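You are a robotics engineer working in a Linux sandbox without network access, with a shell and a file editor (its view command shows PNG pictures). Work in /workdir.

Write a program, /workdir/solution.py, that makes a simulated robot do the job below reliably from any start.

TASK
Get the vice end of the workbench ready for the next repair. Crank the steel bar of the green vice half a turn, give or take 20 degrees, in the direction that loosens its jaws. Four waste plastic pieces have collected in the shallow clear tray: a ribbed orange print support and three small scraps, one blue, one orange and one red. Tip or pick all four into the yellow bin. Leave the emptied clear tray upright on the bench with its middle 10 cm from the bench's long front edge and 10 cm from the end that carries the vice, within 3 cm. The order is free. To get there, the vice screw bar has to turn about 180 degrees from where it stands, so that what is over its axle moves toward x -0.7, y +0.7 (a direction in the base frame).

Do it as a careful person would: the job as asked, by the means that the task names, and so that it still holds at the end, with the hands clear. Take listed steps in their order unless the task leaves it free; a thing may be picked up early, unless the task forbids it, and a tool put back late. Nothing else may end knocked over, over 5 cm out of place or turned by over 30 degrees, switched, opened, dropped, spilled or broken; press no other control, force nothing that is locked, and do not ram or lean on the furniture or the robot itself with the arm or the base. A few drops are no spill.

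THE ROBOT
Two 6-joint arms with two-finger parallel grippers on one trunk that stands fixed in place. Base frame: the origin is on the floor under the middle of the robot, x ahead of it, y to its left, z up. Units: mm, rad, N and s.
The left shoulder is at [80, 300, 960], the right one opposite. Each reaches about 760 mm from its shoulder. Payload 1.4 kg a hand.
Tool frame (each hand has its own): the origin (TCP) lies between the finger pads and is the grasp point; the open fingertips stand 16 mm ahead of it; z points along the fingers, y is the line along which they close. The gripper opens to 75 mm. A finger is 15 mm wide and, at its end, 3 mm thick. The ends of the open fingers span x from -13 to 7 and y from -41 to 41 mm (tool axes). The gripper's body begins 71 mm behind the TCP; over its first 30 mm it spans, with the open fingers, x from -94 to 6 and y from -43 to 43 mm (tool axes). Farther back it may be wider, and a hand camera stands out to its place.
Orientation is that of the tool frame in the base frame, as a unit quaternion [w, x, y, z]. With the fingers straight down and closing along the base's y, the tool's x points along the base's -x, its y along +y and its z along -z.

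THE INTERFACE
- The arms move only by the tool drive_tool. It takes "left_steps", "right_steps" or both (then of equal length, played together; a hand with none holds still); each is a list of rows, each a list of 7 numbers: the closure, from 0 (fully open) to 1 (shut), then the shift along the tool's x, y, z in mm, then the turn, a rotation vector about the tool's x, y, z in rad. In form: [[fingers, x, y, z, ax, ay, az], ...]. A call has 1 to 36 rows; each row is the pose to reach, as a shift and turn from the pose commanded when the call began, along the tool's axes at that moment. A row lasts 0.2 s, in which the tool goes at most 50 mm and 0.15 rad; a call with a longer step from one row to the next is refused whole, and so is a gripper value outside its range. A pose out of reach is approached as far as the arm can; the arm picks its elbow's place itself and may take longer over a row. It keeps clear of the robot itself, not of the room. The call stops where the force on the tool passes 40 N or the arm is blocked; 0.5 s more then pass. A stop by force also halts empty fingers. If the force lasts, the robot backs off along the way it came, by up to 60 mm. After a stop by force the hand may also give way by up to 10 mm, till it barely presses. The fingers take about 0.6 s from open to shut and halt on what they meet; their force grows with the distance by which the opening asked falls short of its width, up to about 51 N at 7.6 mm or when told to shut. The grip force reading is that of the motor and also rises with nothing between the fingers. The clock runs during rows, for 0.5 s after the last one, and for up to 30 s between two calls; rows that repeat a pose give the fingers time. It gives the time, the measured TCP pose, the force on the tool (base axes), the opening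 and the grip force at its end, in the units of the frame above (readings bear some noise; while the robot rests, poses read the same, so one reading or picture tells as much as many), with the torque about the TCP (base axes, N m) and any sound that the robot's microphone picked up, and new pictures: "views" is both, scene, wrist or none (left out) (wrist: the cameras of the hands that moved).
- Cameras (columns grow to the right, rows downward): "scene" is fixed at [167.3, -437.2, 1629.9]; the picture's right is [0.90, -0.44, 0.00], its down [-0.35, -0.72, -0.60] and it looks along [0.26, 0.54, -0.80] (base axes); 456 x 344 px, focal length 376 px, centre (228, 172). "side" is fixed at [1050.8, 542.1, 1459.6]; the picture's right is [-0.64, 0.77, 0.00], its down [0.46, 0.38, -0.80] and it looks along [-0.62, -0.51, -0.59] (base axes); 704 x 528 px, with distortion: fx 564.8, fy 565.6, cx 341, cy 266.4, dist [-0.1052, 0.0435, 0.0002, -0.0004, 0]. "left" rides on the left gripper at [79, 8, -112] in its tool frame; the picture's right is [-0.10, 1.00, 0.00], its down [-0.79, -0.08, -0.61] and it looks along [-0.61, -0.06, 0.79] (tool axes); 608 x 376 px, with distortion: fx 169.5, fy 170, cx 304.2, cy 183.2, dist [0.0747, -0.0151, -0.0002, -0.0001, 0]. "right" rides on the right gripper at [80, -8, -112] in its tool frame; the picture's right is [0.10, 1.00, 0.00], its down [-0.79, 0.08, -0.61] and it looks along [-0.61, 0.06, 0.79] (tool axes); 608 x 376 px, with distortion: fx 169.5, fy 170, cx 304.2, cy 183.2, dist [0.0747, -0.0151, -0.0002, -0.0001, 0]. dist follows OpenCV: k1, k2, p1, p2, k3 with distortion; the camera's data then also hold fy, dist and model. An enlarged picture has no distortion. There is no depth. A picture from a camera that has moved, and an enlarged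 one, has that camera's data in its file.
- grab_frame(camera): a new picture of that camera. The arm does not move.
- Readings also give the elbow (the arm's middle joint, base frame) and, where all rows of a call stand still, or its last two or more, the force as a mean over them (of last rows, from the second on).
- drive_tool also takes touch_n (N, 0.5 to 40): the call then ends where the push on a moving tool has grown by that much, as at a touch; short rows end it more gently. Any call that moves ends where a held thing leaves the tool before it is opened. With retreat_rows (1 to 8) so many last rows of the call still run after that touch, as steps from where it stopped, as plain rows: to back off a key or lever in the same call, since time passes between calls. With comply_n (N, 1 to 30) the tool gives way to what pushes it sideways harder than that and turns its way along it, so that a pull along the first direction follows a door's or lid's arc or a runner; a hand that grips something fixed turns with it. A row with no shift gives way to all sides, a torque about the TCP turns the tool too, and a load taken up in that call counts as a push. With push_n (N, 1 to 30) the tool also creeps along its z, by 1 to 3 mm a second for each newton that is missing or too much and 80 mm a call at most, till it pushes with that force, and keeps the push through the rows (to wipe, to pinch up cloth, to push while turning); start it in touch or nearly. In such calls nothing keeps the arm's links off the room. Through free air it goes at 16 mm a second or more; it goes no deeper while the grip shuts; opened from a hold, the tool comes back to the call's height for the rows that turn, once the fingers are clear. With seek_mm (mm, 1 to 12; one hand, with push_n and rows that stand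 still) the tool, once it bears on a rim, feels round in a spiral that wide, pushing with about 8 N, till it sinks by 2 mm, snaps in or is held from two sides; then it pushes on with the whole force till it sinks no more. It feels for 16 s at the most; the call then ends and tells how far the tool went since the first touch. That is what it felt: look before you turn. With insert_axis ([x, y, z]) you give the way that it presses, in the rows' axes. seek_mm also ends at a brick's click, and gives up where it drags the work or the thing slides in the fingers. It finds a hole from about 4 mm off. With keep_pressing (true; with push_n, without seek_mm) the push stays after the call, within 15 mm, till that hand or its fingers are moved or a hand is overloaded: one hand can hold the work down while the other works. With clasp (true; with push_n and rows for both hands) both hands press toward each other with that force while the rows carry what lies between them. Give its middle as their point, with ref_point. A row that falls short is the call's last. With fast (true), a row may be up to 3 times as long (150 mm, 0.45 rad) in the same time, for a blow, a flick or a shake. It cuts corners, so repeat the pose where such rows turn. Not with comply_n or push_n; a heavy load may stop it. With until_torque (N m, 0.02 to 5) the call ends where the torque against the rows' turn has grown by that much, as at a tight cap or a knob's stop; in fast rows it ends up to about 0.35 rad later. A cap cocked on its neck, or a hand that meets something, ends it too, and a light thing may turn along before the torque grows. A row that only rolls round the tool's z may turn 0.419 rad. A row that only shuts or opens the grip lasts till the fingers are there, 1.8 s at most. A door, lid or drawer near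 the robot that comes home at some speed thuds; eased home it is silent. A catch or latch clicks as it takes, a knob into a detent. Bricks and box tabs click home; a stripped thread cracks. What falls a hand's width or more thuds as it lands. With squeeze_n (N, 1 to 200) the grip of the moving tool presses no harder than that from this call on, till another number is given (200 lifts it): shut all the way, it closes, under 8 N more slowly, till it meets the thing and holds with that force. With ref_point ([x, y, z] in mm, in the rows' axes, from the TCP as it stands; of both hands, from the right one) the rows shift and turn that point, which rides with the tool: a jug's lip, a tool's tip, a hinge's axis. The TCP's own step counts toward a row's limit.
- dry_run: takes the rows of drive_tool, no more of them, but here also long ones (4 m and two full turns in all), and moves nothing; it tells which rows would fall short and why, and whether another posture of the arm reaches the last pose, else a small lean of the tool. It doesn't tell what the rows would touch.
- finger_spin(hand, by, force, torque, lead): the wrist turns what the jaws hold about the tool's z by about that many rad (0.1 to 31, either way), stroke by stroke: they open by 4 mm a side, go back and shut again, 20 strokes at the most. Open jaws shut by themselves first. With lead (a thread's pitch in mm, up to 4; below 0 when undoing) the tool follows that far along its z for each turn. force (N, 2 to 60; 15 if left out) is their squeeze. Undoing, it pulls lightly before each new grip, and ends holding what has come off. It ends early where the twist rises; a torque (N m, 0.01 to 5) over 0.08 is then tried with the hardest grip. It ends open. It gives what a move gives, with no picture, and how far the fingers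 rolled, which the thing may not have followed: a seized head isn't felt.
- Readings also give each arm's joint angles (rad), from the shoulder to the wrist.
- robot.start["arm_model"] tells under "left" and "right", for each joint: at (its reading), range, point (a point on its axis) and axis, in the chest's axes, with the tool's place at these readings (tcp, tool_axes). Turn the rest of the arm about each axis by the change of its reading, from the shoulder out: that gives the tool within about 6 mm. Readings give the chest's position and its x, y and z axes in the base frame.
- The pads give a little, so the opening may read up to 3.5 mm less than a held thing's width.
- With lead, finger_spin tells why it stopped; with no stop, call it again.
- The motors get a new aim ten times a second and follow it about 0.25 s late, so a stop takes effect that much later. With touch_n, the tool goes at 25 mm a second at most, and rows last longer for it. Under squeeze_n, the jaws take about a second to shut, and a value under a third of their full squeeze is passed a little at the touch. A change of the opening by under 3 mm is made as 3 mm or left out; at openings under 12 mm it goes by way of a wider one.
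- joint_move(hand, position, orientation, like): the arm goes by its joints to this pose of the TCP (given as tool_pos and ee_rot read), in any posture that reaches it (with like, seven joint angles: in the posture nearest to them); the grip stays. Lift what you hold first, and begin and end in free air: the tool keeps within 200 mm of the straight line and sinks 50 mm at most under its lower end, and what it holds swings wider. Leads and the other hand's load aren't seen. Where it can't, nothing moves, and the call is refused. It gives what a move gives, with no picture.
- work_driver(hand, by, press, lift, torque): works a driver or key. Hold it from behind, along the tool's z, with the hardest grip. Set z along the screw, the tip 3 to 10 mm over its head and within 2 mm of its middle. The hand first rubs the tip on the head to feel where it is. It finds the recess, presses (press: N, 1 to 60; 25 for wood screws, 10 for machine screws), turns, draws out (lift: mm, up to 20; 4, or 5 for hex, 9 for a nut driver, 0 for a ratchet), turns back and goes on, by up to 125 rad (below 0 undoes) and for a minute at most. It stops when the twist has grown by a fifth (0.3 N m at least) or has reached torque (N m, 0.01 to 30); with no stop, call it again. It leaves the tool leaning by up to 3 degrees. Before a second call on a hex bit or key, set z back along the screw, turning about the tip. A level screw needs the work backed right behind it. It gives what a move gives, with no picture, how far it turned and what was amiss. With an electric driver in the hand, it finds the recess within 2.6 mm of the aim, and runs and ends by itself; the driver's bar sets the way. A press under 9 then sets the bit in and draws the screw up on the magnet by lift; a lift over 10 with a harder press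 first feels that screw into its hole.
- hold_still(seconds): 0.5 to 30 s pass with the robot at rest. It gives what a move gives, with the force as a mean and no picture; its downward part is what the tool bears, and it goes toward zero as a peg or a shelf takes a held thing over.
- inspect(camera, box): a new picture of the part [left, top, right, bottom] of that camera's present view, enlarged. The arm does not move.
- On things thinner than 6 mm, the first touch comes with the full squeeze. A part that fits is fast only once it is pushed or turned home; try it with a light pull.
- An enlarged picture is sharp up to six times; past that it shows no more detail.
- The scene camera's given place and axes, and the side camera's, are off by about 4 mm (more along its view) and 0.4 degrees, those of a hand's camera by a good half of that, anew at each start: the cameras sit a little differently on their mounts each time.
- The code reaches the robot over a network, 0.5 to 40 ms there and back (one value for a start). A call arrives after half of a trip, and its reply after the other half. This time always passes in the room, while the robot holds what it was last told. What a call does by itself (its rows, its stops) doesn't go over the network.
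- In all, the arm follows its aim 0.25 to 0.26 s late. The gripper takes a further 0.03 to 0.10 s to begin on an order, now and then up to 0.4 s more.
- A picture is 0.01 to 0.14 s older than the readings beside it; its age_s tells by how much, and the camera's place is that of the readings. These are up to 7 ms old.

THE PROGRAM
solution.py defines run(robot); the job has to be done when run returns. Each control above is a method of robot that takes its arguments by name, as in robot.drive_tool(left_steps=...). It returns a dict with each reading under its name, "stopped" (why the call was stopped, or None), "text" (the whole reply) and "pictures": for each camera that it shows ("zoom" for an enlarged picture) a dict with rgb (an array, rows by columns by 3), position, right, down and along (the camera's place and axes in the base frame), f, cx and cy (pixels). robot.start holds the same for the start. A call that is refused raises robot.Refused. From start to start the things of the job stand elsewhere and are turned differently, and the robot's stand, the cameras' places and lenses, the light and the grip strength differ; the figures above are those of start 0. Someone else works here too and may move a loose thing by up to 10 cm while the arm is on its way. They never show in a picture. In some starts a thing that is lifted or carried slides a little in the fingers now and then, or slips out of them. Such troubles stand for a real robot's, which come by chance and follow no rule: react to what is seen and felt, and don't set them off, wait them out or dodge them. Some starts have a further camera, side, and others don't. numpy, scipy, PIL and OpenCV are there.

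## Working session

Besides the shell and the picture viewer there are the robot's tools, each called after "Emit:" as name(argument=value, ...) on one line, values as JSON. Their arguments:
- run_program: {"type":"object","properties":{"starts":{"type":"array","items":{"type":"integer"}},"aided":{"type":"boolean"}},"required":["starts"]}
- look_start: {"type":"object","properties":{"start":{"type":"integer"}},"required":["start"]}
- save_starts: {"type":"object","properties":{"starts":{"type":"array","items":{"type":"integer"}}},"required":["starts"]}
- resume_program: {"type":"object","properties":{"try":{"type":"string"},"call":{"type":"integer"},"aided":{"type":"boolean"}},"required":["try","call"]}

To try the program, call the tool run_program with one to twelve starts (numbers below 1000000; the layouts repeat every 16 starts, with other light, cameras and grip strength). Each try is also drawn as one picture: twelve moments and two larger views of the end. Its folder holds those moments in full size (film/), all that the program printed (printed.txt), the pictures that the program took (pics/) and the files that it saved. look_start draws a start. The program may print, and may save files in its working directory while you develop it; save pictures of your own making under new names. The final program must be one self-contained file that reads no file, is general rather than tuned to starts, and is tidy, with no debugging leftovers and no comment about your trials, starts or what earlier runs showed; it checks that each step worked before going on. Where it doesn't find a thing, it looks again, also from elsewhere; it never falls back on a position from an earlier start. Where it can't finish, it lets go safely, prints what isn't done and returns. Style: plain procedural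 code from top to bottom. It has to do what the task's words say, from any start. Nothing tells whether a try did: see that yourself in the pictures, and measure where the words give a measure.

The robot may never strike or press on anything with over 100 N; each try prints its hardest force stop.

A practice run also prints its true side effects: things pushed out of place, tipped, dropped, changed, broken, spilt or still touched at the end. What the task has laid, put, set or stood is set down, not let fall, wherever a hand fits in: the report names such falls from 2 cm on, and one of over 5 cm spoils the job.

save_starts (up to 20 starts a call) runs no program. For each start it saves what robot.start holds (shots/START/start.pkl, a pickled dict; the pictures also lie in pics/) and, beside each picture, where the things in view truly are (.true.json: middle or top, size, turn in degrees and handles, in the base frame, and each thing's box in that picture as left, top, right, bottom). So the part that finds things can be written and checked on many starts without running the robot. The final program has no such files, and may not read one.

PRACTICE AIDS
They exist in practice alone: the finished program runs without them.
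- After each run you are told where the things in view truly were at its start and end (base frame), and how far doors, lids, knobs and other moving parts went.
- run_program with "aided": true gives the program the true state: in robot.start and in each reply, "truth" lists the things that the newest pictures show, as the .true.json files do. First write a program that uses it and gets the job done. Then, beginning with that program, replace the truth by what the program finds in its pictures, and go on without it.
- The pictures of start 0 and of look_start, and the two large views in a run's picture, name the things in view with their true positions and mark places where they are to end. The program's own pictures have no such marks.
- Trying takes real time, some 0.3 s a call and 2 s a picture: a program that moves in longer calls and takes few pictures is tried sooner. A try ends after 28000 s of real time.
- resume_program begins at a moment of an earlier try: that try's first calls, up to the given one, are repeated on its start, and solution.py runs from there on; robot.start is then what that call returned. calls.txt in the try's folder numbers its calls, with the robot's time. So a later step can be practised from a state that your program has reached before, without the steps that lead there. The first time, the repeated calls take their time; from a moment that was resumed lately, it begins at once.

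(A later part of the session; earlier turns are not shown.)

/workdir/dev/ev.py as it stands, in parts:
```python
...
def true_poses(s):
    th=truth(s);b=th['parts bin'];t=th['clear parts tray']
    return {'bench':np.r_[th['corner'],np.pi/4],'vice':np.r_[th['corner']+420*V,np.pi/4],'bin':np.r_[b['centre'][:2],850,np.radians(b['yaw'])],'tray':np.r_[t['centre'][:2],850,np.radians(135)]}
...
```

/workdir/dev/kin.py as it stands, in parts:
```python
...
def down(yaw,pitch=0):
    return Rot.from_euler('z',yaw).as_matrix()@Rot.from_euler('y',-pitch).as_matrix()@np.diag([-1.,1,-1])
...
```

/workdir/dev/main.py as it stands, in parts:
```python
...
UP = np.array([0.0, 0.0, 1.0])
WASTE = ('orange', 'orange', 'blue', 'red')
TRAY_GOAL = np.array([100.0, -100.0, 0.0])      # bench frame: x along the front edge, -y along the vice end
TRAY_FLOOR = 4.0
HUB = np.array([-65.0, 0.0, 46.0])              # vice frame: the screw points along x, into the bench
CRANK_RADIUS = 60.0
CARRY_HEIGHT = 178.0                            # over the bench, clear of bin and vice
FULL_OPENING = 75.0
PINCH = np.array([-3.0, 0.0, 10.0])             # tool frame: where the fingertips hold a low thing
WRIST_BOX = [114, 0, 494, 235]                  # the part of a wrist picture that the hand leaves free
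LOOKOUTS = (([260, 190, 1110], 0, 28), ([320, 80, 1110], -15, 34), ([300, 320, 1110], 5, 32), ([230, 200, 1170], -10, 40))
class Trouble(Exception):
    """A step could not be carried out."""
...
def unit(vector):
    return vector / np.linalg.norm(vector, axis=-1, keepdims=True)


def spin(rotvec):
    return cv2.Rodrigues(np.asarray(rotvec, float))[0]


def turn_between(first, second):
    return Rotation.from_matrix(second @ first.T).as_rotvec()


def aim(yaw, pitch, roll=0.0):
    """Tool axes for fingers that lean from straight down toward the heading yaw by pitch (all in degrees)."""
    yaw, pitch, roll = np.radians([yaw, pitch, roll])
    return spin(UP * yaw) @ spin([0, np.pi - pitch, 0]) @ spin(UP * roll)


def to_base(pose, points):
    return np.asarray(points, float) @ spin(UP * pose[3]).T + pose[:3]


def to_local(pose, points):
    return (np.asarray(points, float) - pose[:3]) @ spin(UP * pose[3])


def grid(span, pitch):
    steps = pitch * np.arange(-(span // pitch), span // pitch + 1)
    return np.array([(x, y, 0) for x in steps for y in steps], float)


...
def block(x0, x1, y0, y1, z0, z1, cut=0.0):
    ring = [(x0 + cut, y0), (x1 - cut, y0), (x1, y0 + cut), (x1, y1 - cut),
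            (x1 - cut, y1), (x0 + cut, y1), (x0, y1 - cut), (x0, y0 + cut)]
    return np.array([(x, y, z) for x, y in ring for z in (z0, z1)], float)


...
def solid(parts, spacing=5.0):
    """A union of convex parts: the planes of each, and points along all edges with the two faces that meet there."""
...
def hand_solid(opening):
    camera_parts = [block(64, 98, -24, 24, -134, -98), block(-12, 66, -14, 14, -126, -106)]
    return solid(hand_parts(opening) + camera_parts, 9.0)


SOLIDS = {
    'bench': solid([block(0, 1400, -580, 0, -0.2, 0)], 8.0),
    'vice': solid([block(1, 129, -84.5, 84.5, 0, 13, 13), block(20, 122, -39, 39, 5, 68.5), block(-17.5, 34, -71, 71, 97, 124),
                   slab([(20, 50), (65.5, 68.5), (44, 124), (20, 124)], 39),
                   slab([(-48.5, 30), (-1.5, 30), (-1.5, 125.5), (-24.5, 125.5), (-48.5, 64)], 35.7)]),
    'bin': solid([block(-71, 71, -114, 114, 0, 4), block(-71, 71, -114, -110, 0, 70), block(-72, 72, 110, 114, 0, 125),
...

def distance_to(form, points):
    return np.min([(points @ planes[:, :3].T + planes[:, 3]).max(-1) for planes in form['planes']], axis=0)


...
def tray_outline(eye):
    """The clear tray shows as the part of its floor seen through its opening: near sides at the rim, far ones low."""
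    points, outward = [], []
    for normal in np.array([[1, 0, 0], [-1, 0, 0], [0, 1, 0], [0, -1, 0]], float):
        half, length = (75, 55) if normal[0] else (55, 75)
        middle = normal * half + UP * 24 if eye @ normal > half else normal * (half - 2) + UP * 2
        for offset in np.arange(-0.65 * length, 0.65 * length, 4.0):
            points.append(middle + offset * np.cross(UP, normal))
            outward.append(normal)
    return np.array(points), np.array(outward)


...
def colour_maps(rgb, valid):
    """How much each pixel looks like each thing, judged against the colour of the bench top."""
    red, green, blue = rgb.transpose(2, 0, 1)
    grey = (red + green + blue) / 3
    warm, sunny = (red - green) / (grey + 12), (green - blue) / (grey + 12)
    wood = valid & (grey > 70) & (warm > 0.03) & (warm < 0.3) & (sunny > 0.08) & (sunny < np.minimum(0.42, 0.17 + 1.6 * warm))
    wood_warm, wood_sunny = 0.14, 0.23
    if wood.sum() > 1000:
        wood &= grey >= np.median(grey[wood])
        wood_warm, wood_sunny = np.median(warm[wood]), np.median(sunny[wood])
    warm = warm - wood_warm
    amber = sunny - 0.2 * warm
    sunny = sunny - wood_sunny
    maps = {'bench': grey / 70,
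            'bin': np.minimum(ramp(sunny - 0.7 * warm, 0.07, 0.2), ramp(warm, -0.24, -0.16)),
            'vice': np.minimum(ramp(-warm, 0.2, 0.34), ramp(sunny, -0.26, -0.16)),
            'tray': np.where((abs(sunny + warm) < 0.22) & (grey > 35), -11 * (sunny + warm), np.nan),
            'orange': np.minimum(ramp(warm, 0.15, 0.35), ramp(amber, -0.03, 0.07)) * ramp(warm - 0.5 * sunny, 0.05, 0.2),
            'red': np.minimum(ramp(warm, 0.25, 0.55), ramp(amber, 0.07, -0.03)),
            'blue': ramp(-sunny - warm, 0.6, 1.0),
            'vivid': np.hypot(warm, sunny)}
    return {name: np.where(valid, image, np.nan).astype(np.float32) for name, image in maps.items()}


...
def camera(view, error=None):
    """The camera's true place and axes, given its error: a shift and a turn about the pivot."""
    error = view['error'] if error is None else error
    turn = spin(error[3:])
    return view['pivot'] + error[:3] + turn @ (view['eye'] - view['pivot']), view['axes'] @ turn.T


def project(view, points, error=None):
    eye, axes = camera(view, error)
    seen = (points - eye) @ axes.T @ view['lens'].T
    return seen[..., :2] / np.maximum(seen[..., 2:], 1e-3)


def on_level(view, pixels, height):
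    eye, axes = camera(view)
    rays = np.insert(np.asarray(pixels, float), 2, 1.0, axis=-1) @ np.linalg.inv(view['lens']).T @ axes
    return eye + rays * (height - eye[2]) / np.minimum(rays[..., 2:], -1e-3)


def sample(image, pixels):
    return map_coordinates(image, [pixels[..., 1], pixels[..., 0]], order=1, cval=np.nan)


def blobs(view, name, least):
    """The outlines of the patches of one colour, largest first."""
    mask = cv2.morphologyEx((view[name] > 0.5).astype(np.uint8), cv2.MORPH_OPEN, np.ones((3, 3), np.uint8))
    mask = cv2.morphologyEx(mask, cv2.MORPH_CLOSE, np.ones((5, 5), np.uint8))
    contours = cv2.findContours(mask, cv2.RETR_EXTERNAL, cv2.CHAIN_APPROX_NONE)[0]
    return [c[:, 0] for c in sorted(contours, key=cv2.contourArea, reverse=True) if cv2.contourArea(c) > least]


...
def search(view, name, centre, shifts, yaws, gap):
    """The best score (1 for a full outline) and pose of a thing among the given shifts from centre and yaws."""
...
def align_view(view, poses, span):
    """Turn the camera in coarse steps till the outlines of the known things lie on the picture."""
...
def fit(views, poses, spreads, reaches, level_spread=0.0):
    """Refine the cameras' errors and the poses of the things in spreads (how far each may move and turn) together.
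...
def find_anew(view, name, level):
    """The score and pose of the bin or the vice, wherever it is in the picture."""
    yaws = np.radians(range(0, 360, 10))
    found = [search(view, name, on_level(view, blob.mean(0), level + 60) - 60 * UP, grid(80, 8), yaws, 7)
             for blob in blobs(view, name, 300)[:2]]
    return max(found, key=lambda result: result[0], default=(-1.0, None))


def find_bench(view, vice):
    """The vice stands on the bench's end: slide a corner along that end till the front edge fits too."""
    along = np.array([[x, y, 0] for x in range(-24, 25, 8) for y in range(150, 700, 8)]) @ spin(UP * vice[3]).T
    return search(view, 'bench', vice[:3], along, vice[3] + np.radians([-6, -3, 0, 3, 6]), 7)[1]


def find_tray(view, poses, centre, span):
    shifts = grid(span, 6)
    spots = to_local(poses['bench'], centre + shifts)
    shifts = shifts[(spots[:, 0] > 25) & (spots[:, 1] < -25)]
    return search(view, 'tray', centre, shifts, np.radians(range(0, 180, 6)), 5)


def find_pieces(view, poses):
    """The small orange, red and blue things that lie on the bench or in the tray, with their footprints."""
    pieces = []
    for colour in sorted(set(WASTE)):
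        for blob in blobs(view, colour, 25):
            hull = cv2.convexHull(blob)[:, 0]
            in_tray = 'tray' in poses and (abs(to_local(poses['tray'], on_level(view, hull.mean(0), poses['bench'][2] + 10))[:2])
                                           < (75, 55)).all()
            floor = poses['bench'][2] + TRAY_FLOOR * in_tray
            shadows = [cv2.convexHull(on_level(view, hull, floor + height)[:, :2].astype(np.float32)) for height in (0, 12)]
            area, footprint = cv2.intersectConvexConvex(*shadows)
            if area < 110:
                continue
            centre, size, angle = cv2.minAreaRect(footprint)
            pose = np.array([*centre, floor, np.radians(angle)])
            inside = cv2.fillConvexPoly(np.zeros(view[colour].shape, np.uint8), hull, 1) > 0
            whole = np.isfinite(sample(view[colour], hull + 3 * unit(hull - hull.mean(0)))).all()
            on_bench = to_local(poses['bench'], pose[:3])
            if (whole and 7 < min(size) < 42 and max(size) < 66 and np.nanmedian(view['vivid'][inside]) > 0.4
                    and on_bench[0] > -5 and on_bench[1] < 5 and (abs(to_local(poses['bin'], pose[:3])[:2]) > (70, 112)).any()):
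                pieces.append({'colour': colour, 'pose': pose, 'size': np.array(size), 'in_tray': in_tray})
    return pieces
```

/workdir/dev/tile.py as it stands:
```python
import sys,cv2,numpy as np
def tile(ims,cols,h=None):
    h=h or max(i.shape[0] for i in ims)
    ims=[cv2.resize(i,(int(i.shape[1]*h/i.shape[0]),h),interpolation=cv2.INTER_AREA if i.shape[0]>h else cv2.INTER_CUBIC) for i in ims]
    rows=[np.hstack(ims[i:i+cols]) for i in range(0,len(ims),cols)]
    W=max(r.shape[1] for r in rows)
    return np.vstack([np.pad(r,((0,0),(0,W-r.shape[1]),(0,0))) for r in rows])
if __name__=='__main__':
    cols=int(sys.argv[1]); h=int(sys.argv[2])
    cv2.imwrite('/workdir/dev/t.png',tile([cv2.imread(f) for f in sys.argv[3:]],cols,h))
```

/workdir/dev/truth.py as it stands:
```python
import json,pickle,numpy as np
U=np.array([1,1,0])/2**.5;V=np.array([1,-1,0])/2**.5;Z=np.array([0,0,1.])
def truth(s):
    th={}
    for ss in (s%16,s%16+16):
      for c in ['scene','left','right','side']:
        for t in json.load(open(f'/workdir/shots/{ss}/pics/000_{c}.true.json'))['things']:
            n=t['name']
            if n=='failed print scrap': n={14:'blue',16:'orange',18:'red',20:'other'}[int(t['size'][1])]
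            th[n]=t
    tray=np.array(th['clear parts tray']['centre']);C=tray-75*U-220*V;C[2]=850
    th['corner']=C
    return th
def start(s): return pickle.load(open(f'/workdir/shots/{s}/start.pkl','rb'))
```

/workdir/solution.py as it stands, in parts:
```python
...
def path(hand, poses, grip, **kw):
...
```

```bash
cd /workdir; python - <<'E'
s=open('dev/main.py').read()
s=s.replace("middle = normal * half + UP * 24 if eye @ normal > half else normal * (half - 2) + UP * 2","middle = normal * (half + 2) + UP * 24 if eye @ normal > half else normal * half + UP * 2")
s=s.replace("'tray': np.where((abs(sunny + warm) < 0.22) & (grey > 35), -11 * (sunny + warm), np.nan),","'tray': np.where((abs(sunny + warm) < 0.35) & (grey > 35), -7 * (sunny + warm), np.nan),")
a=s.index("def find_tray(")
s=s[:a]+'''def find_tray(view, poses, centre, span):
    shifts = grid(span, 6)
    spots = to_local(poses['bench'], centre + shifts)
    shifts = shifts[(spots[:, 0] > 20) & (spots[:, 1] < -20)]
    return search(view, 'tray', centre, shifts, np.radians(range(0, 180, 6)), 6)


def find_pieces(view, poses):
    """The small, vividly orange, red or blue things on the bench or in the tray, with their footprints."""
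    pieces = []
    bright = view['rgb'].max(2)
    for colour in sorted(set(WASTE)):
        for blob in blobs(view, colour, 25):
            hull = cv2.convexHull(blob)[:, 0]
            middle = on_level(view, hull.mean(0), poses['bench'][2] + 10)
            in_tray = 'tray' in poses and (abs(to_local(poses['tray'], middle)[:2]) < (75, 55)).all()
            floor = poses['bench'][2] + TRAY_FLOOR * in_tray
            shadows = [cv2.convexHull(on_level(view, hull, floor + height)[:, :2].astype(np.float32)) for height in (0, 12)]
            area, footprint = cv2.intersectConvexConvex(*shadows)
            if area < 70:
                continue
            centre, size, angle = cv2.minAreaRect(footprint)
            pose = np.array([*centre, floor, np.radians(angle)])
            inside = (cv2.fillConvexPoly(np.zeros(bright.shape, np.uint8), hull, 1) > 0) & (view[colour] > 0.5)
            around = sample(bright, hull + 0.8 * (hull - hull.mean(0)))
            glow = np.median(view['vivid'][inside]) * np.percentile(bright[inside], 80) / np.median(np.nan_to_num(around, nan=255))
            whole = np.isfinite(sample(view[colour], hull + 3 * unit(hull - hull.mean(0)))).all()
            u, v, _ = to_local(poses['bench'], pose[:3]) * [1, -1, 0]
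            in_bin = (abs(to_local(poses['bin'], pose[:3])[:2]) < (70, 112)).all()
            small = max(size) < 66 if in_tray else min(size) < 26 and max(size) < 50 and glow > 0.39
            if whole and small and min(size) > 6 and -5 < u < 600 and -5 < v < 500 and not in_bin:
                pieces.append({'colour': colour, 'pose': pose, 'size': np.array(size) + 1, 'in_tray': in_tray})
    return pieces


# ---------------------------------------------------------------- moving the arms

def read_pose(job, hand):
    w, x, y, z = job['reply'][hand + '_ee_rot']
    return np.array(job['reply'][hand + '_tool_pos'], float), Rotation.from_quat([x, y, z, w]).as_matrix()


def hand_pose(job, hand):
    """Where the hand truly is, by the error that its camera showed last."""
    position, axes = read_pose(job, hand)
    return position + job['error'][hand][:3], spin(job['error'][hand][3:]) @ axes


def opening_of(job, hand):
    return job['reply'][hand + '_opening']


def reachable(job, hand, position, axes):
    """Whether the arm has a posture for this true pose with every joint a little inside its range."""
    start, error = job['robot'].start, job['error'][hand]
    model, chest = start['arm_model'][hand], np.array(start['chest axes'], float)
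    position = chest @ (position - error[:3] - start['chest position'])
    axes = chest @ spin(-error[3:]) @ axes
    used = np.linalg.norm(model['axis'], axis=1) > 0.5
    hinges, points = unit(np.array(model['axis'])[used]), np.array(model['point'])[used]
    limits = (np.array(model['range']) - np.array(model['at'])[:, None])[used]
    angles = np.zeros(used.sum())
    for _ in range(30):
        turn, shift, lines = np.eye(3), np.zeros(3), []
        for hinge, point, angle in zip(hinges, points, angles):
            lines.append((turn @ hinge, turn @ point + shift))
            turn = turn @ spin(hinge * angle)
            shift = lines[-1][1] - turn @ point
        tcp = turn @ model['tcp'] + shift
        miss = np.append((position - tcp) / 200, turn_between(turn @ np.transpose(model['tool_axes']), axes))
        if np.linalg.norm(miss) < 0.002:
            return (angles > limits[:, 0] + 0.05).all() and (angles < limits[:, 1] - 0.05).all()
        directions, origins = np.transpose(lines, (1, 0, 2))
        slopes = np.hstack([np.cross(directions, tcp - origins) / 200, directions])
        step = np.linalg.solve(slopes @ slopes.T + 1e-3 * np.eye(len(angles)), slopes @ miss)
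        angles += step * min(1.0, 0.4 / abs(step).max())
    return False


def heading_to(job, hand, position):
    """The direction from the shoulder to a place, in degrees."""
    start = job['robot'].start
    x, y, _ = position - start['chest position'] - np.array(start['arm_model'][hand]['point'][0]) @ start['chest axes']
    return np.degrees(np.arctan2(y, x))


def leaned(job, hand, position, axes):
    """The given tool axes, leaned away from the shoulder by as much as the wrist needs at that place."""
    hinge = spin(UP * np.radians(heading_to(job, hand, position))) @ [0, -1, 0]
    for angle in np.radians(range(0, 64, 4)):
        if reachable(job, hand, position, spin(hinge * angle) @ axes):
            return spin(hinge * angle) @ axes
    raise Trouble(f'the {hand} arm cannot reach {np.round(position)}')


def play(job, hand, poses, **options):
    """One call through the given true poses, a row each. Returns why it stopped early, or None."""
    position, axes = hand_pose(job, hand)
    read_axes = read_pose(job, hand)[1]
    rows = [[job['closure'][hand], *(read_axes.T @ (p - position)), *(axes.T @ turn_between(axes, a))] for p, a in poses]
    job['reply'] = job['robot'].drive_tool(**{hand + '_steps': np.array(rows + rows[-1:]).tolist()}, **options)
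    return job['reply']['stopped']


def move(job, hand, position, axes, pace=32.0, within=12.0, **options):
    """Go straight to a true pose, and once or twice more if the soft arm rests farther off than within."""
    for _ in range(3):
        here, now = hand_pose(job, hand)
        turn = turn_between(now, axes)
        count = int(np.clip(np.ceil(max(np.linalg.norm(position - here) / pace, np.linalg.norm(turn) / 0.11)), 1, 34))
        poses = [(here + (position - here) * share, spin(turn * share) @ now) for share in np.arange(1, count + 1) / count]
        stopped = play(job, hand, poses, **options)
        if stopped or np.linalg.norm(hand_pose(job, hand)[0] - position) < within:
            return stopped
    return None


def shift_hand(job, hand, shift, **options):
    position, axes = hand_pose(job, hand)
    return move(job, hand, position + shift, axes, **options)


def set_fingers(job, hand, opening, squeeze=15):
    job['closure'][hand] = float(np.clip(1 - opening / FULL_OPENING, 0, 1))
    play(job, hand, [hand_pose(job, hand)], squeeze_n=squeeze)
    return opening_of(job, hand)


def travel(job, hand, position, axes, within=12.0):
    """Go to a pose by way of the height that clears everything on the bench."""
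    height = job['poses']['bench'][2] + CARRY_HEIGHT
    for place, turn in (hand_pose(job, hand), (position, axes)):
        if place[2] < height - 10:
            above = np.append(place[:2], height)
            stopped = move(job, hand, above, leaned(job, hand, above, turn))
            if stopped:
                return stopped
    return move(job, hand, position, axes, within=within)


def clearance(job, points, names):
    """The least distance of points (the last but one axis) from the named things."""
    return np.min([distance_to(SOLIDS[name], to_local(job['poses'][name], points)).min(-1) for name in names], axis=0)


# ---------------------------------------------------------------- looking

def wrist_view(job, hand):
    picture = job['robot'].inspect(camera=hand, box=WRIST_BOX)['pictures']['zoom']
    view = make_view(picture, (*read_pose(job, hand), opening_of(job, hand)))
    view['error'] = job['error'][hand]
    return view


def fixed_view(job, name):
    return make_view(job['robot'].grab_frame(camera=name)['pictures'][name])


def recheck(view, poses, name, span):
    """Somebody may have moved a loose thing: take a new pose for it if that fits the picture clearly better."""
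    pose = poses[name]
    yaws = pose[3] + np.radians([-4, 0, 4])
    old = search(view, name, pose[:3], grid(8, 4), yaws, 6)
    if old[0] > 0.85:
        return old
    if name == 'tray':
        new = find_tray(view, poses, pose[:3], span)
    else:
        new = search(view, name, pose[:3], grid(span, 8), pose[3] + np.radians(range(0, 360, 10)), 6)
    return new if new[0] > max(old[0] + 0.12, 0.6) else (old[0], pose)


def look(job, hand, loose=(), span=0.05):
    """A wrist picture, with the hand's error and the poses of the named loose things brought up to date."""
    view, poses = wrist_view(job, hand), job['poses']
    align_view(view, poses, span)
    fixed = {'bench': (0, 0), 'vice': (0, 0)}
    view['scores'] = {}
    if hand == 'left':
        poses, shares = fit([view], poses, {**fixed, 'bin': (3, 0.02)}, (14, 8))
        for name in loose:
            view['scores'][name], poses[name] = recheck(view, poses, name, 126)
        fixed.update({'bin': (1, 0.01)}, **{name: (8, 0.08) for name in loose if view['scores'][name] > 0.5})
    job['poses'], view['shares'] = fit([view], poses, fixed, (8, 4, 3) if hand == 'left' else (16, 10, 6, 4, 3))
    job['error'][hand] = view['error']
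    return view


def survey(job):
    """Find bench, vice, bin and tray, from further lookouts if the first does not show them well."""
    scene = make_view(job['robot'].start['pictures']['scene'])
    for position, yaw, pitch in LOOKOUTS:
        guesses = {name: find_anew(scene, name, BENCH_HEIGHT) for name in ('vice', 'bin')}
        move(job, 'left', np.array(position, float), aim(yaw, pitch))
        view, scene = wrist_view(job, 'left'), fixed_view(job, 'scene')
        align_view(view, {name: pose for name, (score, pose) in guesses.items() if score > 0.55}, 0.125)
        poses = {name: max(find_anew(view, name, BENCH_HEIGHT), guess, key=lambda found: found[0])[1] for name, guess in guesses.items()}
        if any(pose is None for pose in poses.values()):
            continue
        poses, _ = fit([view], poses, dict.fromkeys(poses, (15, 0.15)), (16, 10, 6), 10)
        poses['bin'] = search(view, 'bin', poses['bin'][:3], np.zeros((1, 3)), poses['bin'][3] + np.array([0, np.pi]), 3)[1]
        poses['bench'] = find_bench(view, poses['vice'])
        poses, shares = fit([view, scene], poses, dict.fromkeys(poses, (20, 0.15)), (24, 14, 8, 4, 3), 10)
        if min(shares.values()) < 0.55:
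            continue
        score, poses['tray'] = find_tray(view, poses, to_base(poses['bench'], [170, -220, 0]), 170)
        if score > 0.65:
            job['poses'], job['error']['left'] = poses, view['error']
            job['pieces'] = find_pieces(view, poses)
            return
    raise Trouble('the bench, vice, bin and tray were not all found')


def look_over(job, spot, turn=0.0):
    """Look down on a place of the bench from the carrying height, and note the tray and the pieces in sight."""
    heading = heading_to(job, 'left', spot) + turn
    position = np.append(spot[:2], job['poses']['bench'][2] + CARRY_HEIGHT) - spin(UP * np.radians(heading)) @ [60, 0, 0]
    travel(job, 'left', position, leaned(job, 'left', position, aim(heading, 20)))
    view = look(job, 'left', ('bin', 'tray'))
    job['pieces'] = find_pieces(view, job['poses'])
    return view


# ---------------------------------------------------------------- the waste

def grips_at(point, closing, floor):
    """Hand poses that close along the direction closing (degrees) at a point, with the fingertips on the floor."""
    for heading in (closing - 90, closing + 90):
        for pitch in (4, 12, 20, 28, 36, 44):
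            axes = aim(heading, pitch)
            position = point - axes @ PINCH
            position[2] = floor - (axes @ [5, 0, 16])[2]
            yield position, axes, 0.1 * abs(pitch - 18)


def plan_pick(job, piece):
    """The reachable grip on a piece that leaves the fingers most room: (position, axes, opening)."""
    others = [(other['pose'], solid([block(*np.outer(other['size'], [-0.5, 0.5]).ravel(), 0, 14)]))
              for other in job['pieces'] if other is not piece]
    plans = []
    for side in (0, 1):
        for play_room in (20, 12):
            opening = min(piece['size'][side] + play_room, FULL_OPENING)
            hand = hand_solid(opening)['points']
            for position, axes, cost in grips_at(piece['pose'][:3], np.degrees(piece['pose'][3]) + 90 * side, piece['pose'][2]):
                points = position + hand @ axes.T
                room = min(4, clearance(job, points, ('vice', 'bin')) - 12, clearance(job, points, ('tray',)),
                           *(distance_to(form, to_local(pose, points)).min() for pose, form in others))
                plans.append((cost - room + 0.05 * piece['size'][side] + 0.4 * (20 - play_room), room, position, axes, opening))
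    for _, room, position, axes, opening in sorted(plans, key=lambda plan: plan[0]):
        if room > -8 and all(reachable(job, 'left', position + height * UP, axes) for height in (0, HOVER)):
            return position, axes, opening
    raise Trouble(f'no grip reaches the {piece["colour"]} piece')


def lower_to_touch(job, position, axes):
    """Sink the left hand till it touches, and return how far above the expected height that was."""
    here = hand_pose(job, 'left')[0]
    move(job, 'left', position - 7 * UP, axes, pace=max(4.0, (here[2] - position[2]) / 20), within=np.inf, touch_n=7)
    return hand_pose(job, 'left')[0][2] - position[2]


def pick(job, piece):
    """Take a piece, looking again from right above it. Returns whether the hand holds it."""
    position, axes, opening = plan_pick(job, piece)
    job['closure']['left'] = 1 - opening / FULL_OPENING
    if travel(job, 'left', position + HOVER * UP, axes):
        return False
    view = look(job, 'left', ('tray',))
    job['pieces'] = find_pieces(view, job['poses'])
    near = [p for p in job['pieces'] if p['colour'] == piece['colour'] and np.linalg.norm(p['pose'][:2] - piece['pose'][:2]) < 18]
    if not near:
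        return False
    position, axes, opening = plan_pick(job, near[0])
    job['closure']['left'] = 1 - opening / FULL_OPENING
    if move(job, 'left', position + 26 * UP, axes, pace=12, within=2.5):
        return False
    if lower_to_touch(job, position, axes) > 8:
        shift_hand(job, 'left', 35 * UP)
        return False
    shift_hand(job, 'left', 2 * UP)
    held = set_fingers(job, 'left', 0) > 6
    if not held:
        set_fingers(job, 'left', opening)
    shift_hand(job, 'left', HOVER * UP, pace=12)
    return held


def plan_release(job):
    """The lowest pose in the bin that leaves the hand room all round and can be reached straight from above."""
    pose = job['poses']['bin']
    hand = np.vstack([hand_solid(34)['points'], block(-26, 20, -12, 12, 0, 24)])
    spots = to_base(pose, [(x, y, 0) for x in range(-36, 37, 12) for y in range(-75, 76, 15)])
    heading, plans = heading_to(job, 'left', pose[:3]), []
    for pitch in range(20, 61, 8):
        for roll in range(-105, 106, 15):
            axes = aim(heading, pitch, roll)
            turned = hand @ axes.T
            open_spots = spots
            for height in (30, 40, 50, 60, 75, 90, 110):
                points = open_spots[:, None] + height * UP + turned[turned[:, 2] < 150 - height]
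                room = distance_to(BIN_WALLS, to_local(pose, points)).min(1)
                plans += [(height - 0.5 * min(r, 28) + 0.05 * abs(roll), spot + height * UP, axes)
                          for spot, r in zip(open_spots, room) if r > 17]
                open_spots = open_spots[room <= 17]
                if not len(open_spots):
                    break
    for _, position, axes in sorted(plans, key=lambda plan: plan[0]):
        if all(reachable(job, 'left', np.append(position[:2], z), axes) for z in (pose[2] + CARRY_HEIGHT, position[2])):
            return position, axes
    raise Trouble('the inside of the bin is out of reach')


def holds_piece(job):
    return opening_of(job, 'left') > 5


def put_in_bin(job):
    """Carry the held piece to the bin and let it go low inside. Returns whether it was still held there."""
    for attempt in range(4):
        pose = job['poses']['bin']
        heading = heading_to(job, 'left', pose[:3]) + (0, 0, 20, -20)[attempt]
        position = pose[:3] + spin(UP * np.radians(heading)) @ [-150, 0, CARRY_HEIGHT + 25]
        travel(job, 'left', position, leaned(job, 'left', position, aim(heading, 24)))
        if not holds_piece(job):
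            return False
        if look(job, 'left', ('bin',))['scores']['bin'] < 0.55:
            continue
        position, axes = plan_release(job)
        above = np.append(position[:2], job['poses']['bin'][2] + CARRY_HEIGHT)
        stopped = move(job, 'left', above, axes, within=5) or move(job, 'left', position, axes, pace=5, touch_n=12)
        inside = holds_piece(job) and hand_pose(job, 'left')[0][2] < position[2] + 15
        if inside:
            set_fingers(job, 'left', opening_of(job, 'left') + 14)
        move(job, 'left', above, axes, pace=20)
        if inside or not holds_piece(job):
            return inside
    raise Trouble('the hand did not get into the bin')


def next_piece(job, wanted):
    """The wanted piece to take next: those in the tray first, else one that lies near where it was last held."""
    pieces = [piece for piece in job['pieces'] if piece['colour'] in wanted]
    return min(pieces, key=lambda piece: np.linalg.norm(piece['pose'][:3] - job['poses']['tray'][:3]), default=None)


def clear_waste(job):
    wanted = list(WASTE)
    for _ in range(14):
        look_over(job, job['poses']['tray'][:3])
        piece = next_piece(job, wanted)
        if piece is None:
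            break
        if pick(job, piece) and put_in_bin(job):
            wanted.remove(piece['colour'])
        if not wanted:
            return
    raise Trouble(f'these pieces are not in the bin: {", ".join(wanted)}')


# ---------------------------------------------------------------- the tray

def tray_points(pose):
    return to_base(pose, SOLIDS['tray']['points'][::3])


def plan_tray_goal(job):
    """The pose nearest to the goal, in place and turn, at which the tray stands free of the bin."""
    tray, goal = job['poses']['tray'], to_base(job['poses']['bench'], TRAY_GOAL)
    plans = []
    for shift in grid(20, 4):
        for turn in np.radians(range(-90, 91, 15)):
            if np.linalg.norm(shift) <= 20:
                pose = np.append(goal + shift, tray[3] + turn)
                room = min(clearance(job, tray_points(pose), ('bin', 'vice')), 12)
                plans.append((np.linalg.norm(shift) + 8 * abs(turn) - 3 * room, pose))
    return min(plans, key=lambda plan: plan[0])[1]


def tray_way(job, goal):
    """Poses from the tray's place to the goal, bent aside where the straight way would graze the bin or the vice."""
    start, plans = job['poses']['tray'], []
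    shares = np.linspace(0, 1, 13)[1:, None]
    for bend in grid(60, 20):
        way = start + shares * (goal - start) + np.sin(np.pi * shares) * np.append(bend, 0)
        room = min(clearance(job, np.array([tray_points(pose) for pose in way[:-1]]), ('bin', 'vice')).min(), 10)
        inside = (to_local(job['poses']['bench'], way[:, :3])[:, :2] * [1, -1]).min()
        plans.append((0.05 * np.linalg.norm(bend) - room - min(inside, 45), way))
    return min(plans, key=lambda plan: plan[0])[1]


def carried(tray, pose, position, axes):
    """The hand's pose once the tray that it holds has gone from the pose tray to the given one."""
    return to_base(pose, to_local(tray, position)), spin(UP * (pose[3] - tray[3])) @ axes


def plan_tray_grip(job, way):
    """A grip on a wall of the tray that stays in reach and clear of things all the way."""
    tray, hand, plans = job['poses']['tray'], hand_solid(34)['points'], []
    for wall, closing, extra in (([0, 53, 0], 90, 0), ([0, -53, 0], 90, 0), ([73, 0, 0], 0, 4), ([-73, 0, 0], 0, 4)):
        for position, axes, cost in grips_at(to_base(tray, wall), np.degrees(tray[3]) + closing, tray[2] + TRAY_FLOOR):
            poses = [carried(tray, pose, position, axes) for pose in (tray, *way[2::3])]
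            room = clearance(job, np.array([p + hand @ a.T for p, a in poses]), ('bin', 'vice')).min()
            plans.append((cost + extra - 0.3 * min(room, 50), room, poses))
    for _, room, poses in sorted(plans, key=lambda plan: plan[0]):
        if room > 6 and all(reachable(job, 'left', p + HOVER * UP, a) for p, a in poses):
            return poses[0]
    raise Trouble('no grip on the tray is free')


def carry_tray(job, goal):
    """Take the tray by a wall, carry it just over the bench to the goal and set it down."""
    position, axes = plan_tray_grip(job, tray_way(job, goal))
    job['closure']['left'] = 1 - 34 / FULL_OPENING
    expected = job['poses']['tray']
    if travel(job, 'left', position + (HOVER + 10) * UP, axes):
        return
    look(job, 'left', ('tray',))
    tray = job['poses']['tray']
    if np.linalg.norm(tray[:2] - expected[:2]) > 15 or abs(tray[3] - expected[3]) > 0.2:
        return
    position, axes = carried(expected, tray, position, axes)
    if move(job, 'left', position + 32 * UP, axes, pace=12, within=3) or lower_to_touch(job, position, axes) > 10:
        shift_hand(job, 'left', 35 * UP)
        return
    shift_hand(job, 'left', 3 * UP)
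    set_fingers(job, 'left', 0, squeeze=30)
    position, axes = hand_pose(job, 'left')
    way = [carried(tray, pose, position + 9 * UP, axes) for pose in (tray, *tray_way(job, goal))]
    if not play(job, 'left', way):
        move(job, 'left', *way[-1], within=4)
        lower_to_touch(job, way[-1][0] - 7 * UP, way[-1][1])
    set_fingers(job, 'left', 22)
    shift_hand(job, 'left', HOVER * UP, pace=12)


def park_tray(job):
    for attempt in range(6):
        view = look_over(job, job['poses']['tray'][:3])
        goal = plan_tray_goal(job)
        miss = np.linalg.norm(to_local(job['poses']['bench'], job['poses']['tray'][:3])[:2] - TRAY_GOAL[:2])
        if miss < max(12, np.linalg.norm(to_local(job['poses']['bench'], goal[:3])[:2] - TRAY_GOAL[:2]) + 4):
            return
        carry_tray(job, goal)
    raise Trouble('the tray is not at its place')


# ---------------------------------------------------------------- the vice

def bar_direction(angle):
    """In the vice's frame. The angle (degrees) grows as the jaws loosen, and 90 is straight down."""
    return np.array([0.0, np.cos(np.radians(angle)), -np.sin(np.radians(angle))])


def find_bar(view, vice):
    """The angle of the steel bar, from 0 to 180: where two edges, a bar's width apart, run through the hub."""
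    eye = to_local(vice, camera(view)[0])
    lengths = np.concatenate([np.arange(-76, -20, 3), np.arange(22, 78, 3)])[:, None, None]
    offsets = np.arange(-12, 12.1, 1.0)[:, None]
    scores = []
    for angle in range(180):
        across = unit(np.cross(bar_direction(angle), HUB - eye))
        pixels = project(view, to_base(vice, HUB + lengths * bar_direction(angle) + offsets * across))
        colours = np.stack([sample(np.log(channel + 15), pixels) for channel in view['rgb'].transpose(2, 0, 1)], -1)
        edges = np.minimum(np.nan_to_num(np.linalg.norm(colours[:, 2:] - colours[:, :-2], axis=2)), 0.4)
        scores.append(np.minimum(edges[:, :-11], edges[:, 11:]).mean(0).max())
    return float(np.argmax(scores)), max(scores)


def see_bar(job):
    vice = job['poses']['vice']
    position = to_base(vice, HUB + [-80, 0, 90])
    move(job, 'right', position, leaned(job, 'right', position, aim(np.degrees(vice[3]) - 5, 58)))
    view = look(job, 'right', span=0.1)
    return find_bar(view, job['poses']['vice'])[0]


def crank_pose(job, angle, back=0.0):
    """The right hand on the end of the bar that stands at angle, or back from it along the fingers."""
    vice = job['poses']['vice']
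    axes = aim(np.degrees(vice[3]) - 7, 78, 90 - angle)
    return to_base(vice, HUB + [2, 0, 0] + CRANK_RADIUS * bar_direction(angle)) - back * axes[:, 2], axes


def crank_stroke(job, first, last):
    """Take the bar's end at the angle first and swing it to last. Returns how far it was surely taken."""
    job['closure']['right'] = 1 - 36 / FULL_OPENING
    move(job, 'right', *crank_pose(job, first, 55))
    look(job, 'right')
    move(job, 'right', *crank_pose(job, first, 28), pace=12, within=3)
    reached = first
    if not move(job, 'right', *crank_pose(job, first), pace=5, touch_n=12) and set_fingers(job, 'right', 0, squeeze=12) > 5:
        for stop in np.linspace(first, last, 1 + int(np.ceil(abs(last - first) / 46)))[1:]:
            stopped = play(job, 'right', [crank_pose(job, angle) for angle in np.linspace(reached, stop, 11)[1:]])
            if stopped or opening_of(job, 'right') < 5:
                break
            reached = stop
    set_fingers(job, 'right', 36)
    shift_hand(job, 'right', -55 * hand_pose(job, 'right')[1][:, 2], pace=12)
    return reached - first


def crank_vice(job):
    move(job, 'right', np.array([300.0, -340.0, 1000.0]), aim(0, 20))
    start = now = see_bar(job)
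    for _ in range(5):
        rest = start + 180 - now
        if abs(rest) < 8:
            return
        first = (now + 20) % 180 - 20 if rest > 0 else (now - 20) % 180 + 20
        expected = now + crank_stroke(job, first, np.clip(first + rest + 5 * np.sign(rest), -20, 200))
        now = expected + (see_bar(job) - expected + 90) % 180 - 90
    if abs(start + 180 - now) > 16:
        raise Trouble(f'the vice bar has turned {now - start:.0f} degrees, not 180')


# ---------------------------------------------------------------- the job

def run(robot):
    job = {'robot': robot, 'reply': robot.start, 'poses': {}, 'pieces': [],
           'error': {'left': np.zeros(6), 'right': np.zeros(6)}, 'closure': {'left': 0.6, 'right': 0.5}}
    move(job, 'left', np.array([280.0, 310.0, 980.0]), aim(0, 10))
    survey(job)
    for step in (clear_waste, park_tray, crank_vice):
        try:
            step(job)
        except Trouble as trouble:
            print('Not done:', trouble)
'''
s=s.replace("TRAY_FLOOR = 4.0\n","TRAY_FLOOR = 4.0\nBENCH_HEIGHT = 850.0\nHOVER = 45.0\n")
s=s.replace('''def distance_to(form''','''BIN_WALLS = solid([block(-75, 75, -117, -108, 0, 75), block(-75, 75, 102, 117, 0, 127),
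                   block(-75, -67, -118, 117, 0, 127), block(67, 75, -118, 117, 0, 127)])


def distance_to(form''')
open('dev/main.py','w').write(s)
E
cat > dev/debug_tail.py <<'E'


# ======== development logging
import pickle as _pickle, time as _time, traceback as _tb
_LOG = []
_JOB = {}
def _note(*a):
    with open('notes.txt', 'a') as f, np.printoptions(precision=1, suppress=True, linewidth=200):
        print(*a, file=f)
def _deg(e): return e * [1, 1, 1, 57.3, 57.3, 57.3]
def _wrap(name, after):
    inner = globals()[name]
    def outer(*a, **k):
        t0 = _time.process_time()
        r = inner(*a, **k)
        after(r, _time.process_time() - t0, *a, **k)
        return r
    globals()[name] = outer
def _after_play(r, dt, job, hand, poses, **k):
    p, a = hand_pose(job, hand); rep = job['reply']
    _note('  %5.1f' % rep['time'], hand[0], len(poses), np.round(poses[-1][0]), 'err', p - poses[-1][0], '%.1f' % np.degrees(np.linalg.norm(turn_between(a, poses[-1][1]))), 'F', rep[hand + '_contact_force'], 'op', rep[hand + '_opening'], k or '', r or '', [v for kk, v in rep.items() if 'reach' in kk] or '')
_wrap('play', _after_play)
_make_view = make_view
def make_view(picture, hand=None):
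    v = _make_view(picture, hand)
    _LOG.append({'pic': picture, 'hand': hand, 'view': v})
    return v
def _pz(p): return np.r_[p[:3], np.degrees(p[3])]
def _after_look(v, dt, job, hand, *a, **k):
    _LOG[-1]['poses'] = dict(job['poses'])
    _note('LOOK', len(_LOG) - 1, hand, _deg(v['error']), {n: round(float(s), 2) for n, s in v['scores'].items()}, {n: round(float(s), 2) for n, s in v['shares'].items()}, 'bin', _pz(job['poses']['bin']), 'tray', _pz(job['poses']['tray']), '%.1fs' % dt)
_wrap('look', _after_look)
def _after_pieces(r, dt, view, poses):
    _LOG[-1]['pieces'] = r
    _note('  pieces', *['%s%s%s%s' % (p['colour'][0], np.round(p['pose'][:2]), np.round(p['size']), '' if p['in_tray'] else 'OUT') for p in r])
_wrap('find_pieces', _after_pieces)
def _after_survey(r, dt, job):
    _LOG[-2]['poses'] = _LOG[-1]['poses'] = dict(job['poses'])
    _note('SURVEY', len(_LOG), _deg(job['error']['left']), *[(n, _pz(p)) for n, p in job['poses'].items()], '%.1fs' % dt)
_wrap('survey', _after_survey)
for _n in ('plan_pick', 'plan_release', 'plan_tray_grip'):
    _wrap(_n, lambda r, dt, *a, _n=_n, **k: _note(_n, r[0], 'pitch %.0f' % np.degrees(np.arccos(-r[1][2, 2])), 'y', r[1][:, 1], r[2:], '%.1fs' % dt))
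for _n in ('pick', 'put_in_bin', 'lower_to_touch', 'find_bar', 'crank_stroke', 'plan_tray_goal'):
    _wrap(_n, lambda r, dt, *a, _n=_n, **k: _note(_n, '->', r, '%.1fs' % dt))
_run = run
def run(robot):
    try:
        _run(robot)
    except Exception:
        _note(_tb.format_exc()); print(_tb.format_exc()[-400:])
    for e in _LOG:
        e['error'] = e.pop('view')['error']
    _pickle.dump(_LOG, open('log.pkl', 'wb'))
E
cat > dev/mk.sh <<'E'
#!/bin/bash
cd /workdir; cat dev/main.py dev/debug_tail.py > solution.py; python -c "import solution"
E
chmod +x dev/mk.sh; dev/mk.sh
cat > dev/t_plan.py <<'E'
import sys;sys.path.insert(0,'dev')
from ev import *
class R:pass
for s in range(16):
    r=R();r.start=start(s);tp=true_poses(s);th=truth(s)
    job={'robot':r,'reply':r.start,'poses':tp,'error':{'left':np.zeros(6),'right':np.zeros(6)}}
    job['pieces']=[{'colour':n,'pose':np.r_[th[n]['centre'][:2],854,np.radians(135)],'size':np.array(th[n]['size'][:2]),'in_tray':True} for n in('blue','red','orange','snapped print support')]
    t0=time.time();p,a=plan_release(job);t1=time.time()
    pit=lambda a:int(round(np.degrees(np.arccos(-a[2,2]))))
    pk=[plan_pick(job,q) for q in job['pieces']];t2=time.time()
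    g=plan_tray_goal(job);w=tray_way(job,g);tg=plan_tray_grip(job,w);t3=time.time()
    print(s,to_local(tp['bin'],p),pit(a),'%.1fs'%(t1-t0),[(pit(x[1]),int(x[2])) for x in pk],'%.1fs'%(t2-t1),to_local(tp['bench'],g[:3]),int(np.degrees(g[3])),'%.0f'%clearance(job,tray_points(g),('bin',)),to_local(tp['tray'],tg[0]),pit(tg[1]),'%.1fs'%(t3-t2),
      [a for a in range(-20,201,20) if not reachable(job,'right',*crank_pose(job,a))],[a for a in range(-20,201,20) if not reachable(job,'right',*crank_pose(job,a,55))])
E
python dev/t_plan.py
```

```text
0 [-12. -45.  90.] 36 6.5s [(20, 34), (20, 38), (20, 40), (20, 38)] 0.3s [ 100. -100.    0.] 135 94 [ 6.2 53.  20.7] 20 0.4s [200] [200]
1 [ -0. -60.  90.] 20 5.5s [(20, 34), (20, 40), (20, 40), (20, 38)] 0.3s [ 100. -100.    0.] 135 40 [ 6.2 53.  20.7] 20 0.4s [200] [200]
2 [ -0. -45. 110.] 44 6.1s [(28, 34), (28, 38), (20, 36), (20, 38)] 0.4s [ 100. -100.    0.] 135 144 [ 6.2 53.  20.7] 20 0.4s [200] [200]
3 [ 0.  0. 75.] 28 5.6s [(20, 34), (20, 38), (20, 40), (20, 38)] 0.3s [ 100. -100.    0.] 135 60 [ 6.2 53.  20.7] 20 0.4s [200] [200]
4 [12. -0. 75.] 28 5.1s [(20, 34), (20, 40), (20, 40), (20, 38)] 0.3s [ 100. -100.    0.] 135 72 [ 6.2 53.  20.7] 20 0.4s [200] [200]
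5 [  0. -60.  90.] 36 6.4s [(28, 34), (20, 38), (20, 40), (20, 38)] 0.4s [ 100. -100.    0.] 135 24 [ 6.2 53.  20.7] 20 0.4s [200] [200]
6 [ 0. 15. 75.] 28 4.9s [(28, 34), (28, 38), (20, 36), (20, 38)] 0.4s [ 100. -100.    0.] 135 23 [ 6.2 53.  20.7] 20 0.4s [200] [200]
7 [ -0. -60.  90.] 20 5.0s [(28, 34), (28, 38), (20, 36), (20, 38)] 0.4s [  91.5 -108.5    0. ] 165 14 [ 6.2 53.  20.7] 20 0.4s [200] [200]
8 [-0. 15. 90.] 36 5.9s [(20, 34), (20, 40), (20, 40), (20, 38)] 0.3s [ 100. -100.    0.] 135 39 [ 6.2 53.  20.7] 20 0.4s [200] [200]
9 [ 12. -30.  75.] 20 5.1s [(20, 34), (20, 40), (20, 36), (20, 38)] 0.3s [ 100. -100.    0.] 135 18 [ 6.2 53.  20.7] 20 0.4s [200] [200]
10 [-12. -15.  90.] 36 5.9s [(20, 34), (20, 38), (20, 40), (20, 38)] 0.3s [ 100. -100.    0.] 135 127 [ 6.2 53.  20.7] 20 0.4s [200] [200]
11 [-12. -45.  90.] 28 5.8s [(20, 34), (20, 38), (20, 40), (20, 38)] 0.4s [ 100. -100.    0.] 135 35 [ 6.2 53.  20.7] 20 0.4s [200] [200]
12 [ -0. -60.  90.] 20 5.6s [(20, 34), (20, 40), (20, 40), (20, 38)] 0.3s [ 100. -100.    0.] 135 15 [ 6.2 53.  20.7] 20 0.4s [200] [200]
13 [  0. -15.  90.] 28 5.5s [(20, 34), (20, 40), (20, 40), (20, 38)] 0.3s [ 100. -100.    0.] 135 110 [ 6.2 53.  20.7] 20 0.4s [200] [200]
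14 [ 12. -45.  75.] 28 5.1s [(28, 34), (20, 38), (20, 40), (20, 38)] 0.3s [ 100. -100.    0.] 135 25 [ 6.2 53.  20.7] 20 0.4s [200] [200]
15 [12. -0. 90.] 28 5.2s [(20, 34), (20, 38), (20, 40), (20, 38)] 0.3s [ 100. -100.    0.] 135 41 [ 6.2 53.  20.7] 20 0.4s [200] [200]
```

Emit:
run_program(starts=[33,34])

```text
start 33: the program ran to its end; ended at 253 s after 149 calls; force stops 0; side effects: none; picture: runs/007_start33/film.png
truly, at the start (base frame, mm): vice screw bar middle [491.0, -159.0, 896.0], turned to -0.0 degrees (shut 0.0, open 200.0); failed print scrap middle [486.0, 76.0, 860.0], turned 135.0 degrees; parts bin middle [561.0, 343.0, 912.0], turned -75.0 degrees; failed print scrap middle [443.0, 118.0, 860.0], turned 135.0 degrees; snapped print support middle [414.0, 88.0, 862.0], turned 135.0 degrees; failed print scrap middle [455.0, 45.0, 860.0], turned 135.0 degrees; clear parts tray middle [449.0, 81.0, 862.0], turned 135.0 degrees; workbench top [948.0, 481.0, 850.0], turned 135.0 degrees; bench light switch middle [352.0, 270.0, 780.0], turned to 12.0 degrees (shut -12.0, open 12.0); vice jaw middle [544.0, -106.0, 920.0], slid to -0.0 (shut 0.0, open 80.0); failed print scrap middle [747.0, -276.0, 860.0], turned -150.0 degrees; scrap tray middle [771.0, -276.0, 870.0], turned 135.0 degrees; printed gear middle [672.0, 212.0, 854.0], turned 135.0 degrees; felt applicator middle [658.0, 120.0, 872.0], turned 145.0 degrees; spray bottle middle [785.0, -148.0, 985.0], turned -135.0 degrees; small bolt middle [752.0, 299.0, 854.0], turned -25.0 degrees
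truly, at the end (base frame, mm): vice screw bar middle [489.0, -161.0, 896.0], turned to 182.4 degrees (shut 0.0, open 200.0); failed print scrap middle [422.0, 173.0, 860.0], turned 143.0 degrees; parts bin middle [561.0, 343.0, 912.0], turned -75.0 degrees; failed print scrap middle [384.0, 217.0, 860.0], turned 132.0 degrees; snapped print support middle [355.0, 190.0, 862.0], turned 134.0 degrees; failed print scrap middle [389.0, 151.0, 860.0], turned 127.0 degrees; clear parts tray middle [387.0, 181.0, 862.0], turned 135.0 degrees; workbench top [948.0, 481.0, 850.0], turned 135.0 degrees; vice jaw middle [542.0, -109.0, 920.0], slid to 3.0 (shut 0.0, open 80.0); bench light switch middle [352.0, 270.0, 780.0], turned to 12.0 degrees (shut -12.0, open 12.0); failed print scrap middle [747.0, -276.0, 860.0], turned -150.0 degrees; spray bottle middle [785.0, -148.0, 985.0], turned -135.0 degrees; scrap tray middle [771.0, -276.0, 870.0], turned 135.0 degrees; felt applicator middle [658.0, 120.0, 872.0], turned 145.0 degrees; printed gear middle [672.0, 212.0, 854.0], turned 135.0 degrees; spray bottle trigger middle [811.0, -123.0, 1075.0], turned to -0.0 degrees (shut 0.0, open 20.0)
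truly, parts that move: vice screw bar turns from 0 (shut) to 200 (open) degrees: -0 at the start, -0 to 182.4 on the way, 182.4 at the end; bench light switch turns from -12 (shut) to 12 (open) degrees: 12 at the start, 12 to 12 on the way, 12 at the end; vice jaw slides from 0 (shut) to 80 (open) mm: -0 at the start, -0 to 3 on the way, 3 at the end; spray bottle trigger turns from 0 (shut) to 20 (open) degrees: -0 at the start, -0 to -0 on the way, -0 at the end
Not done: these pieces are not in the bin: orange, orange, blue, red

start 34: the program ran to its end; ended at 299 s after 243 calls; force stops 0; side effects: none; picture: runs/007_start34/film.png
truly, at the start (base frame, mm): vice screw bar middle [527.0, -265.0, 896.0], turned to -0.0 degrees (shut 0.0, open 200.0); failed print scrap middle [521.0, -30.0, 860.0], turned 135.0 degrees; parts bin middle [629.0, 272.0, 912.0], turned 34.0 degrees; failed print scrap middle [479.0, 12.0, 860.0], turned 135.0 degrees; snapped print support middle [449.0, -18.0, 862.0], turned 135.0 degrees; failed print scrap middle [490.0, -62.0, 860.0], turned 135.0 degrees; clear parts tray middle [484.0, -25.0, 862.0], turned 135.0 degrees; bench light switch middle [388.0, 164.0, 780.0], turned to 12.0 degrees (shut -12.0, open 12.0); vice jaw middle [580.0, -212.0, 920.0], slid to -0.0 (shut 0.0, open 80.0); printed gear middle [707.0, 106.0, 854.0], turned 135.0 degrees; failed print scrap middle [782.0, -382.0, 860.0], turned -150.0 degrees; small bolt middle [788.0, 193.0, 854.0], turned -25.0 degrees; felt applicator middle [693.0, 14.0, 872.0], turned 145.0 degrees; scrap tray middle [806.0, -382.0, 870.0], turned 135.0 degrees; spray bottle middle [820.0, -255.0, 985.0], turned -135.0 degrees
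truly, at the end (base frame, mm): vice screw bar middle [524.0, -267.0, 896.0], turned to 186.1 degrees (shut 0.0, open 200.0); failed print scrap middle [521.0, -30.0, 860.0], turned 135.0 degrees; parts bin middle [629.0, 272.0, 912.0], turned 34.0 degrees; failed print scrap middle [479.0, 12.0, 860.0], turned 135.0 degrees; snapped print support middle [449.0, -18.0, 862.0], turned 135.0 degrees; failed print scrap middle [491.0, -61.0, 860.0], turned 135.0 degrees; clear parts tray middle [484.0, -25.0, 862.0], turned 135.0 degrees; vice jaw middle [577.0, -215.0, 920.0], slid to 3.1 (shut 0.0, open 80.0); felt applicator middle [693.0, 14.0, 872.0], turned 145.0 degrees; bench light switch middle [388.0, 164.0, 780.0], turned to 12.0 degrees (shut -12.0, open 12.0); printed gear middle [707.0, 106.0, 854.0], turned 135.0 degrees; bed glue tin middle [774.0, -46.0, 860.0], turned 135.0 degrees; failed print scrap middle [782.0, -382.0, 860.0], turned -150.0 degrees; spray bottle middle [820.0, -255.0, 985.0], turned -135.0 degrees; scrap tray middle [806.0, -382.0, 870.0], turned 135.0 degrees; spray bottle trigger middle [846.0, -229.0, 1075.0], turned to -0.0 degrees (shut 0.0, open 20.0)
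truly, parts that move: vice screw bar turns from 0 (shut) to 200 (open) degrees: -0 at the start, -0 to 186.1 on the way, 186.1 at the end; bench light switch turns from -12 (shut) to 12 (open) degrees: 12 at the start, 12 to 12 on the way, 12 at the end; vice jaw slides from 0 (shut) to 80 (open) mm: -0 at the start, -0 to 3.1 on the way, 3.1 at the end; spray bottle trigger turns from 0 (shut) to 20 (open) degrees: -0 at the start, -0 to -0 on the way, -0 at the end; bath dial turns from 0 (shut) to 120 (open) degrees: 0 at the start, 0 to 0 on the way, 0 at the end
Not done: these pieces are not in the bin: orange, orange, blue, red
Not done: the tray is not at its place
```

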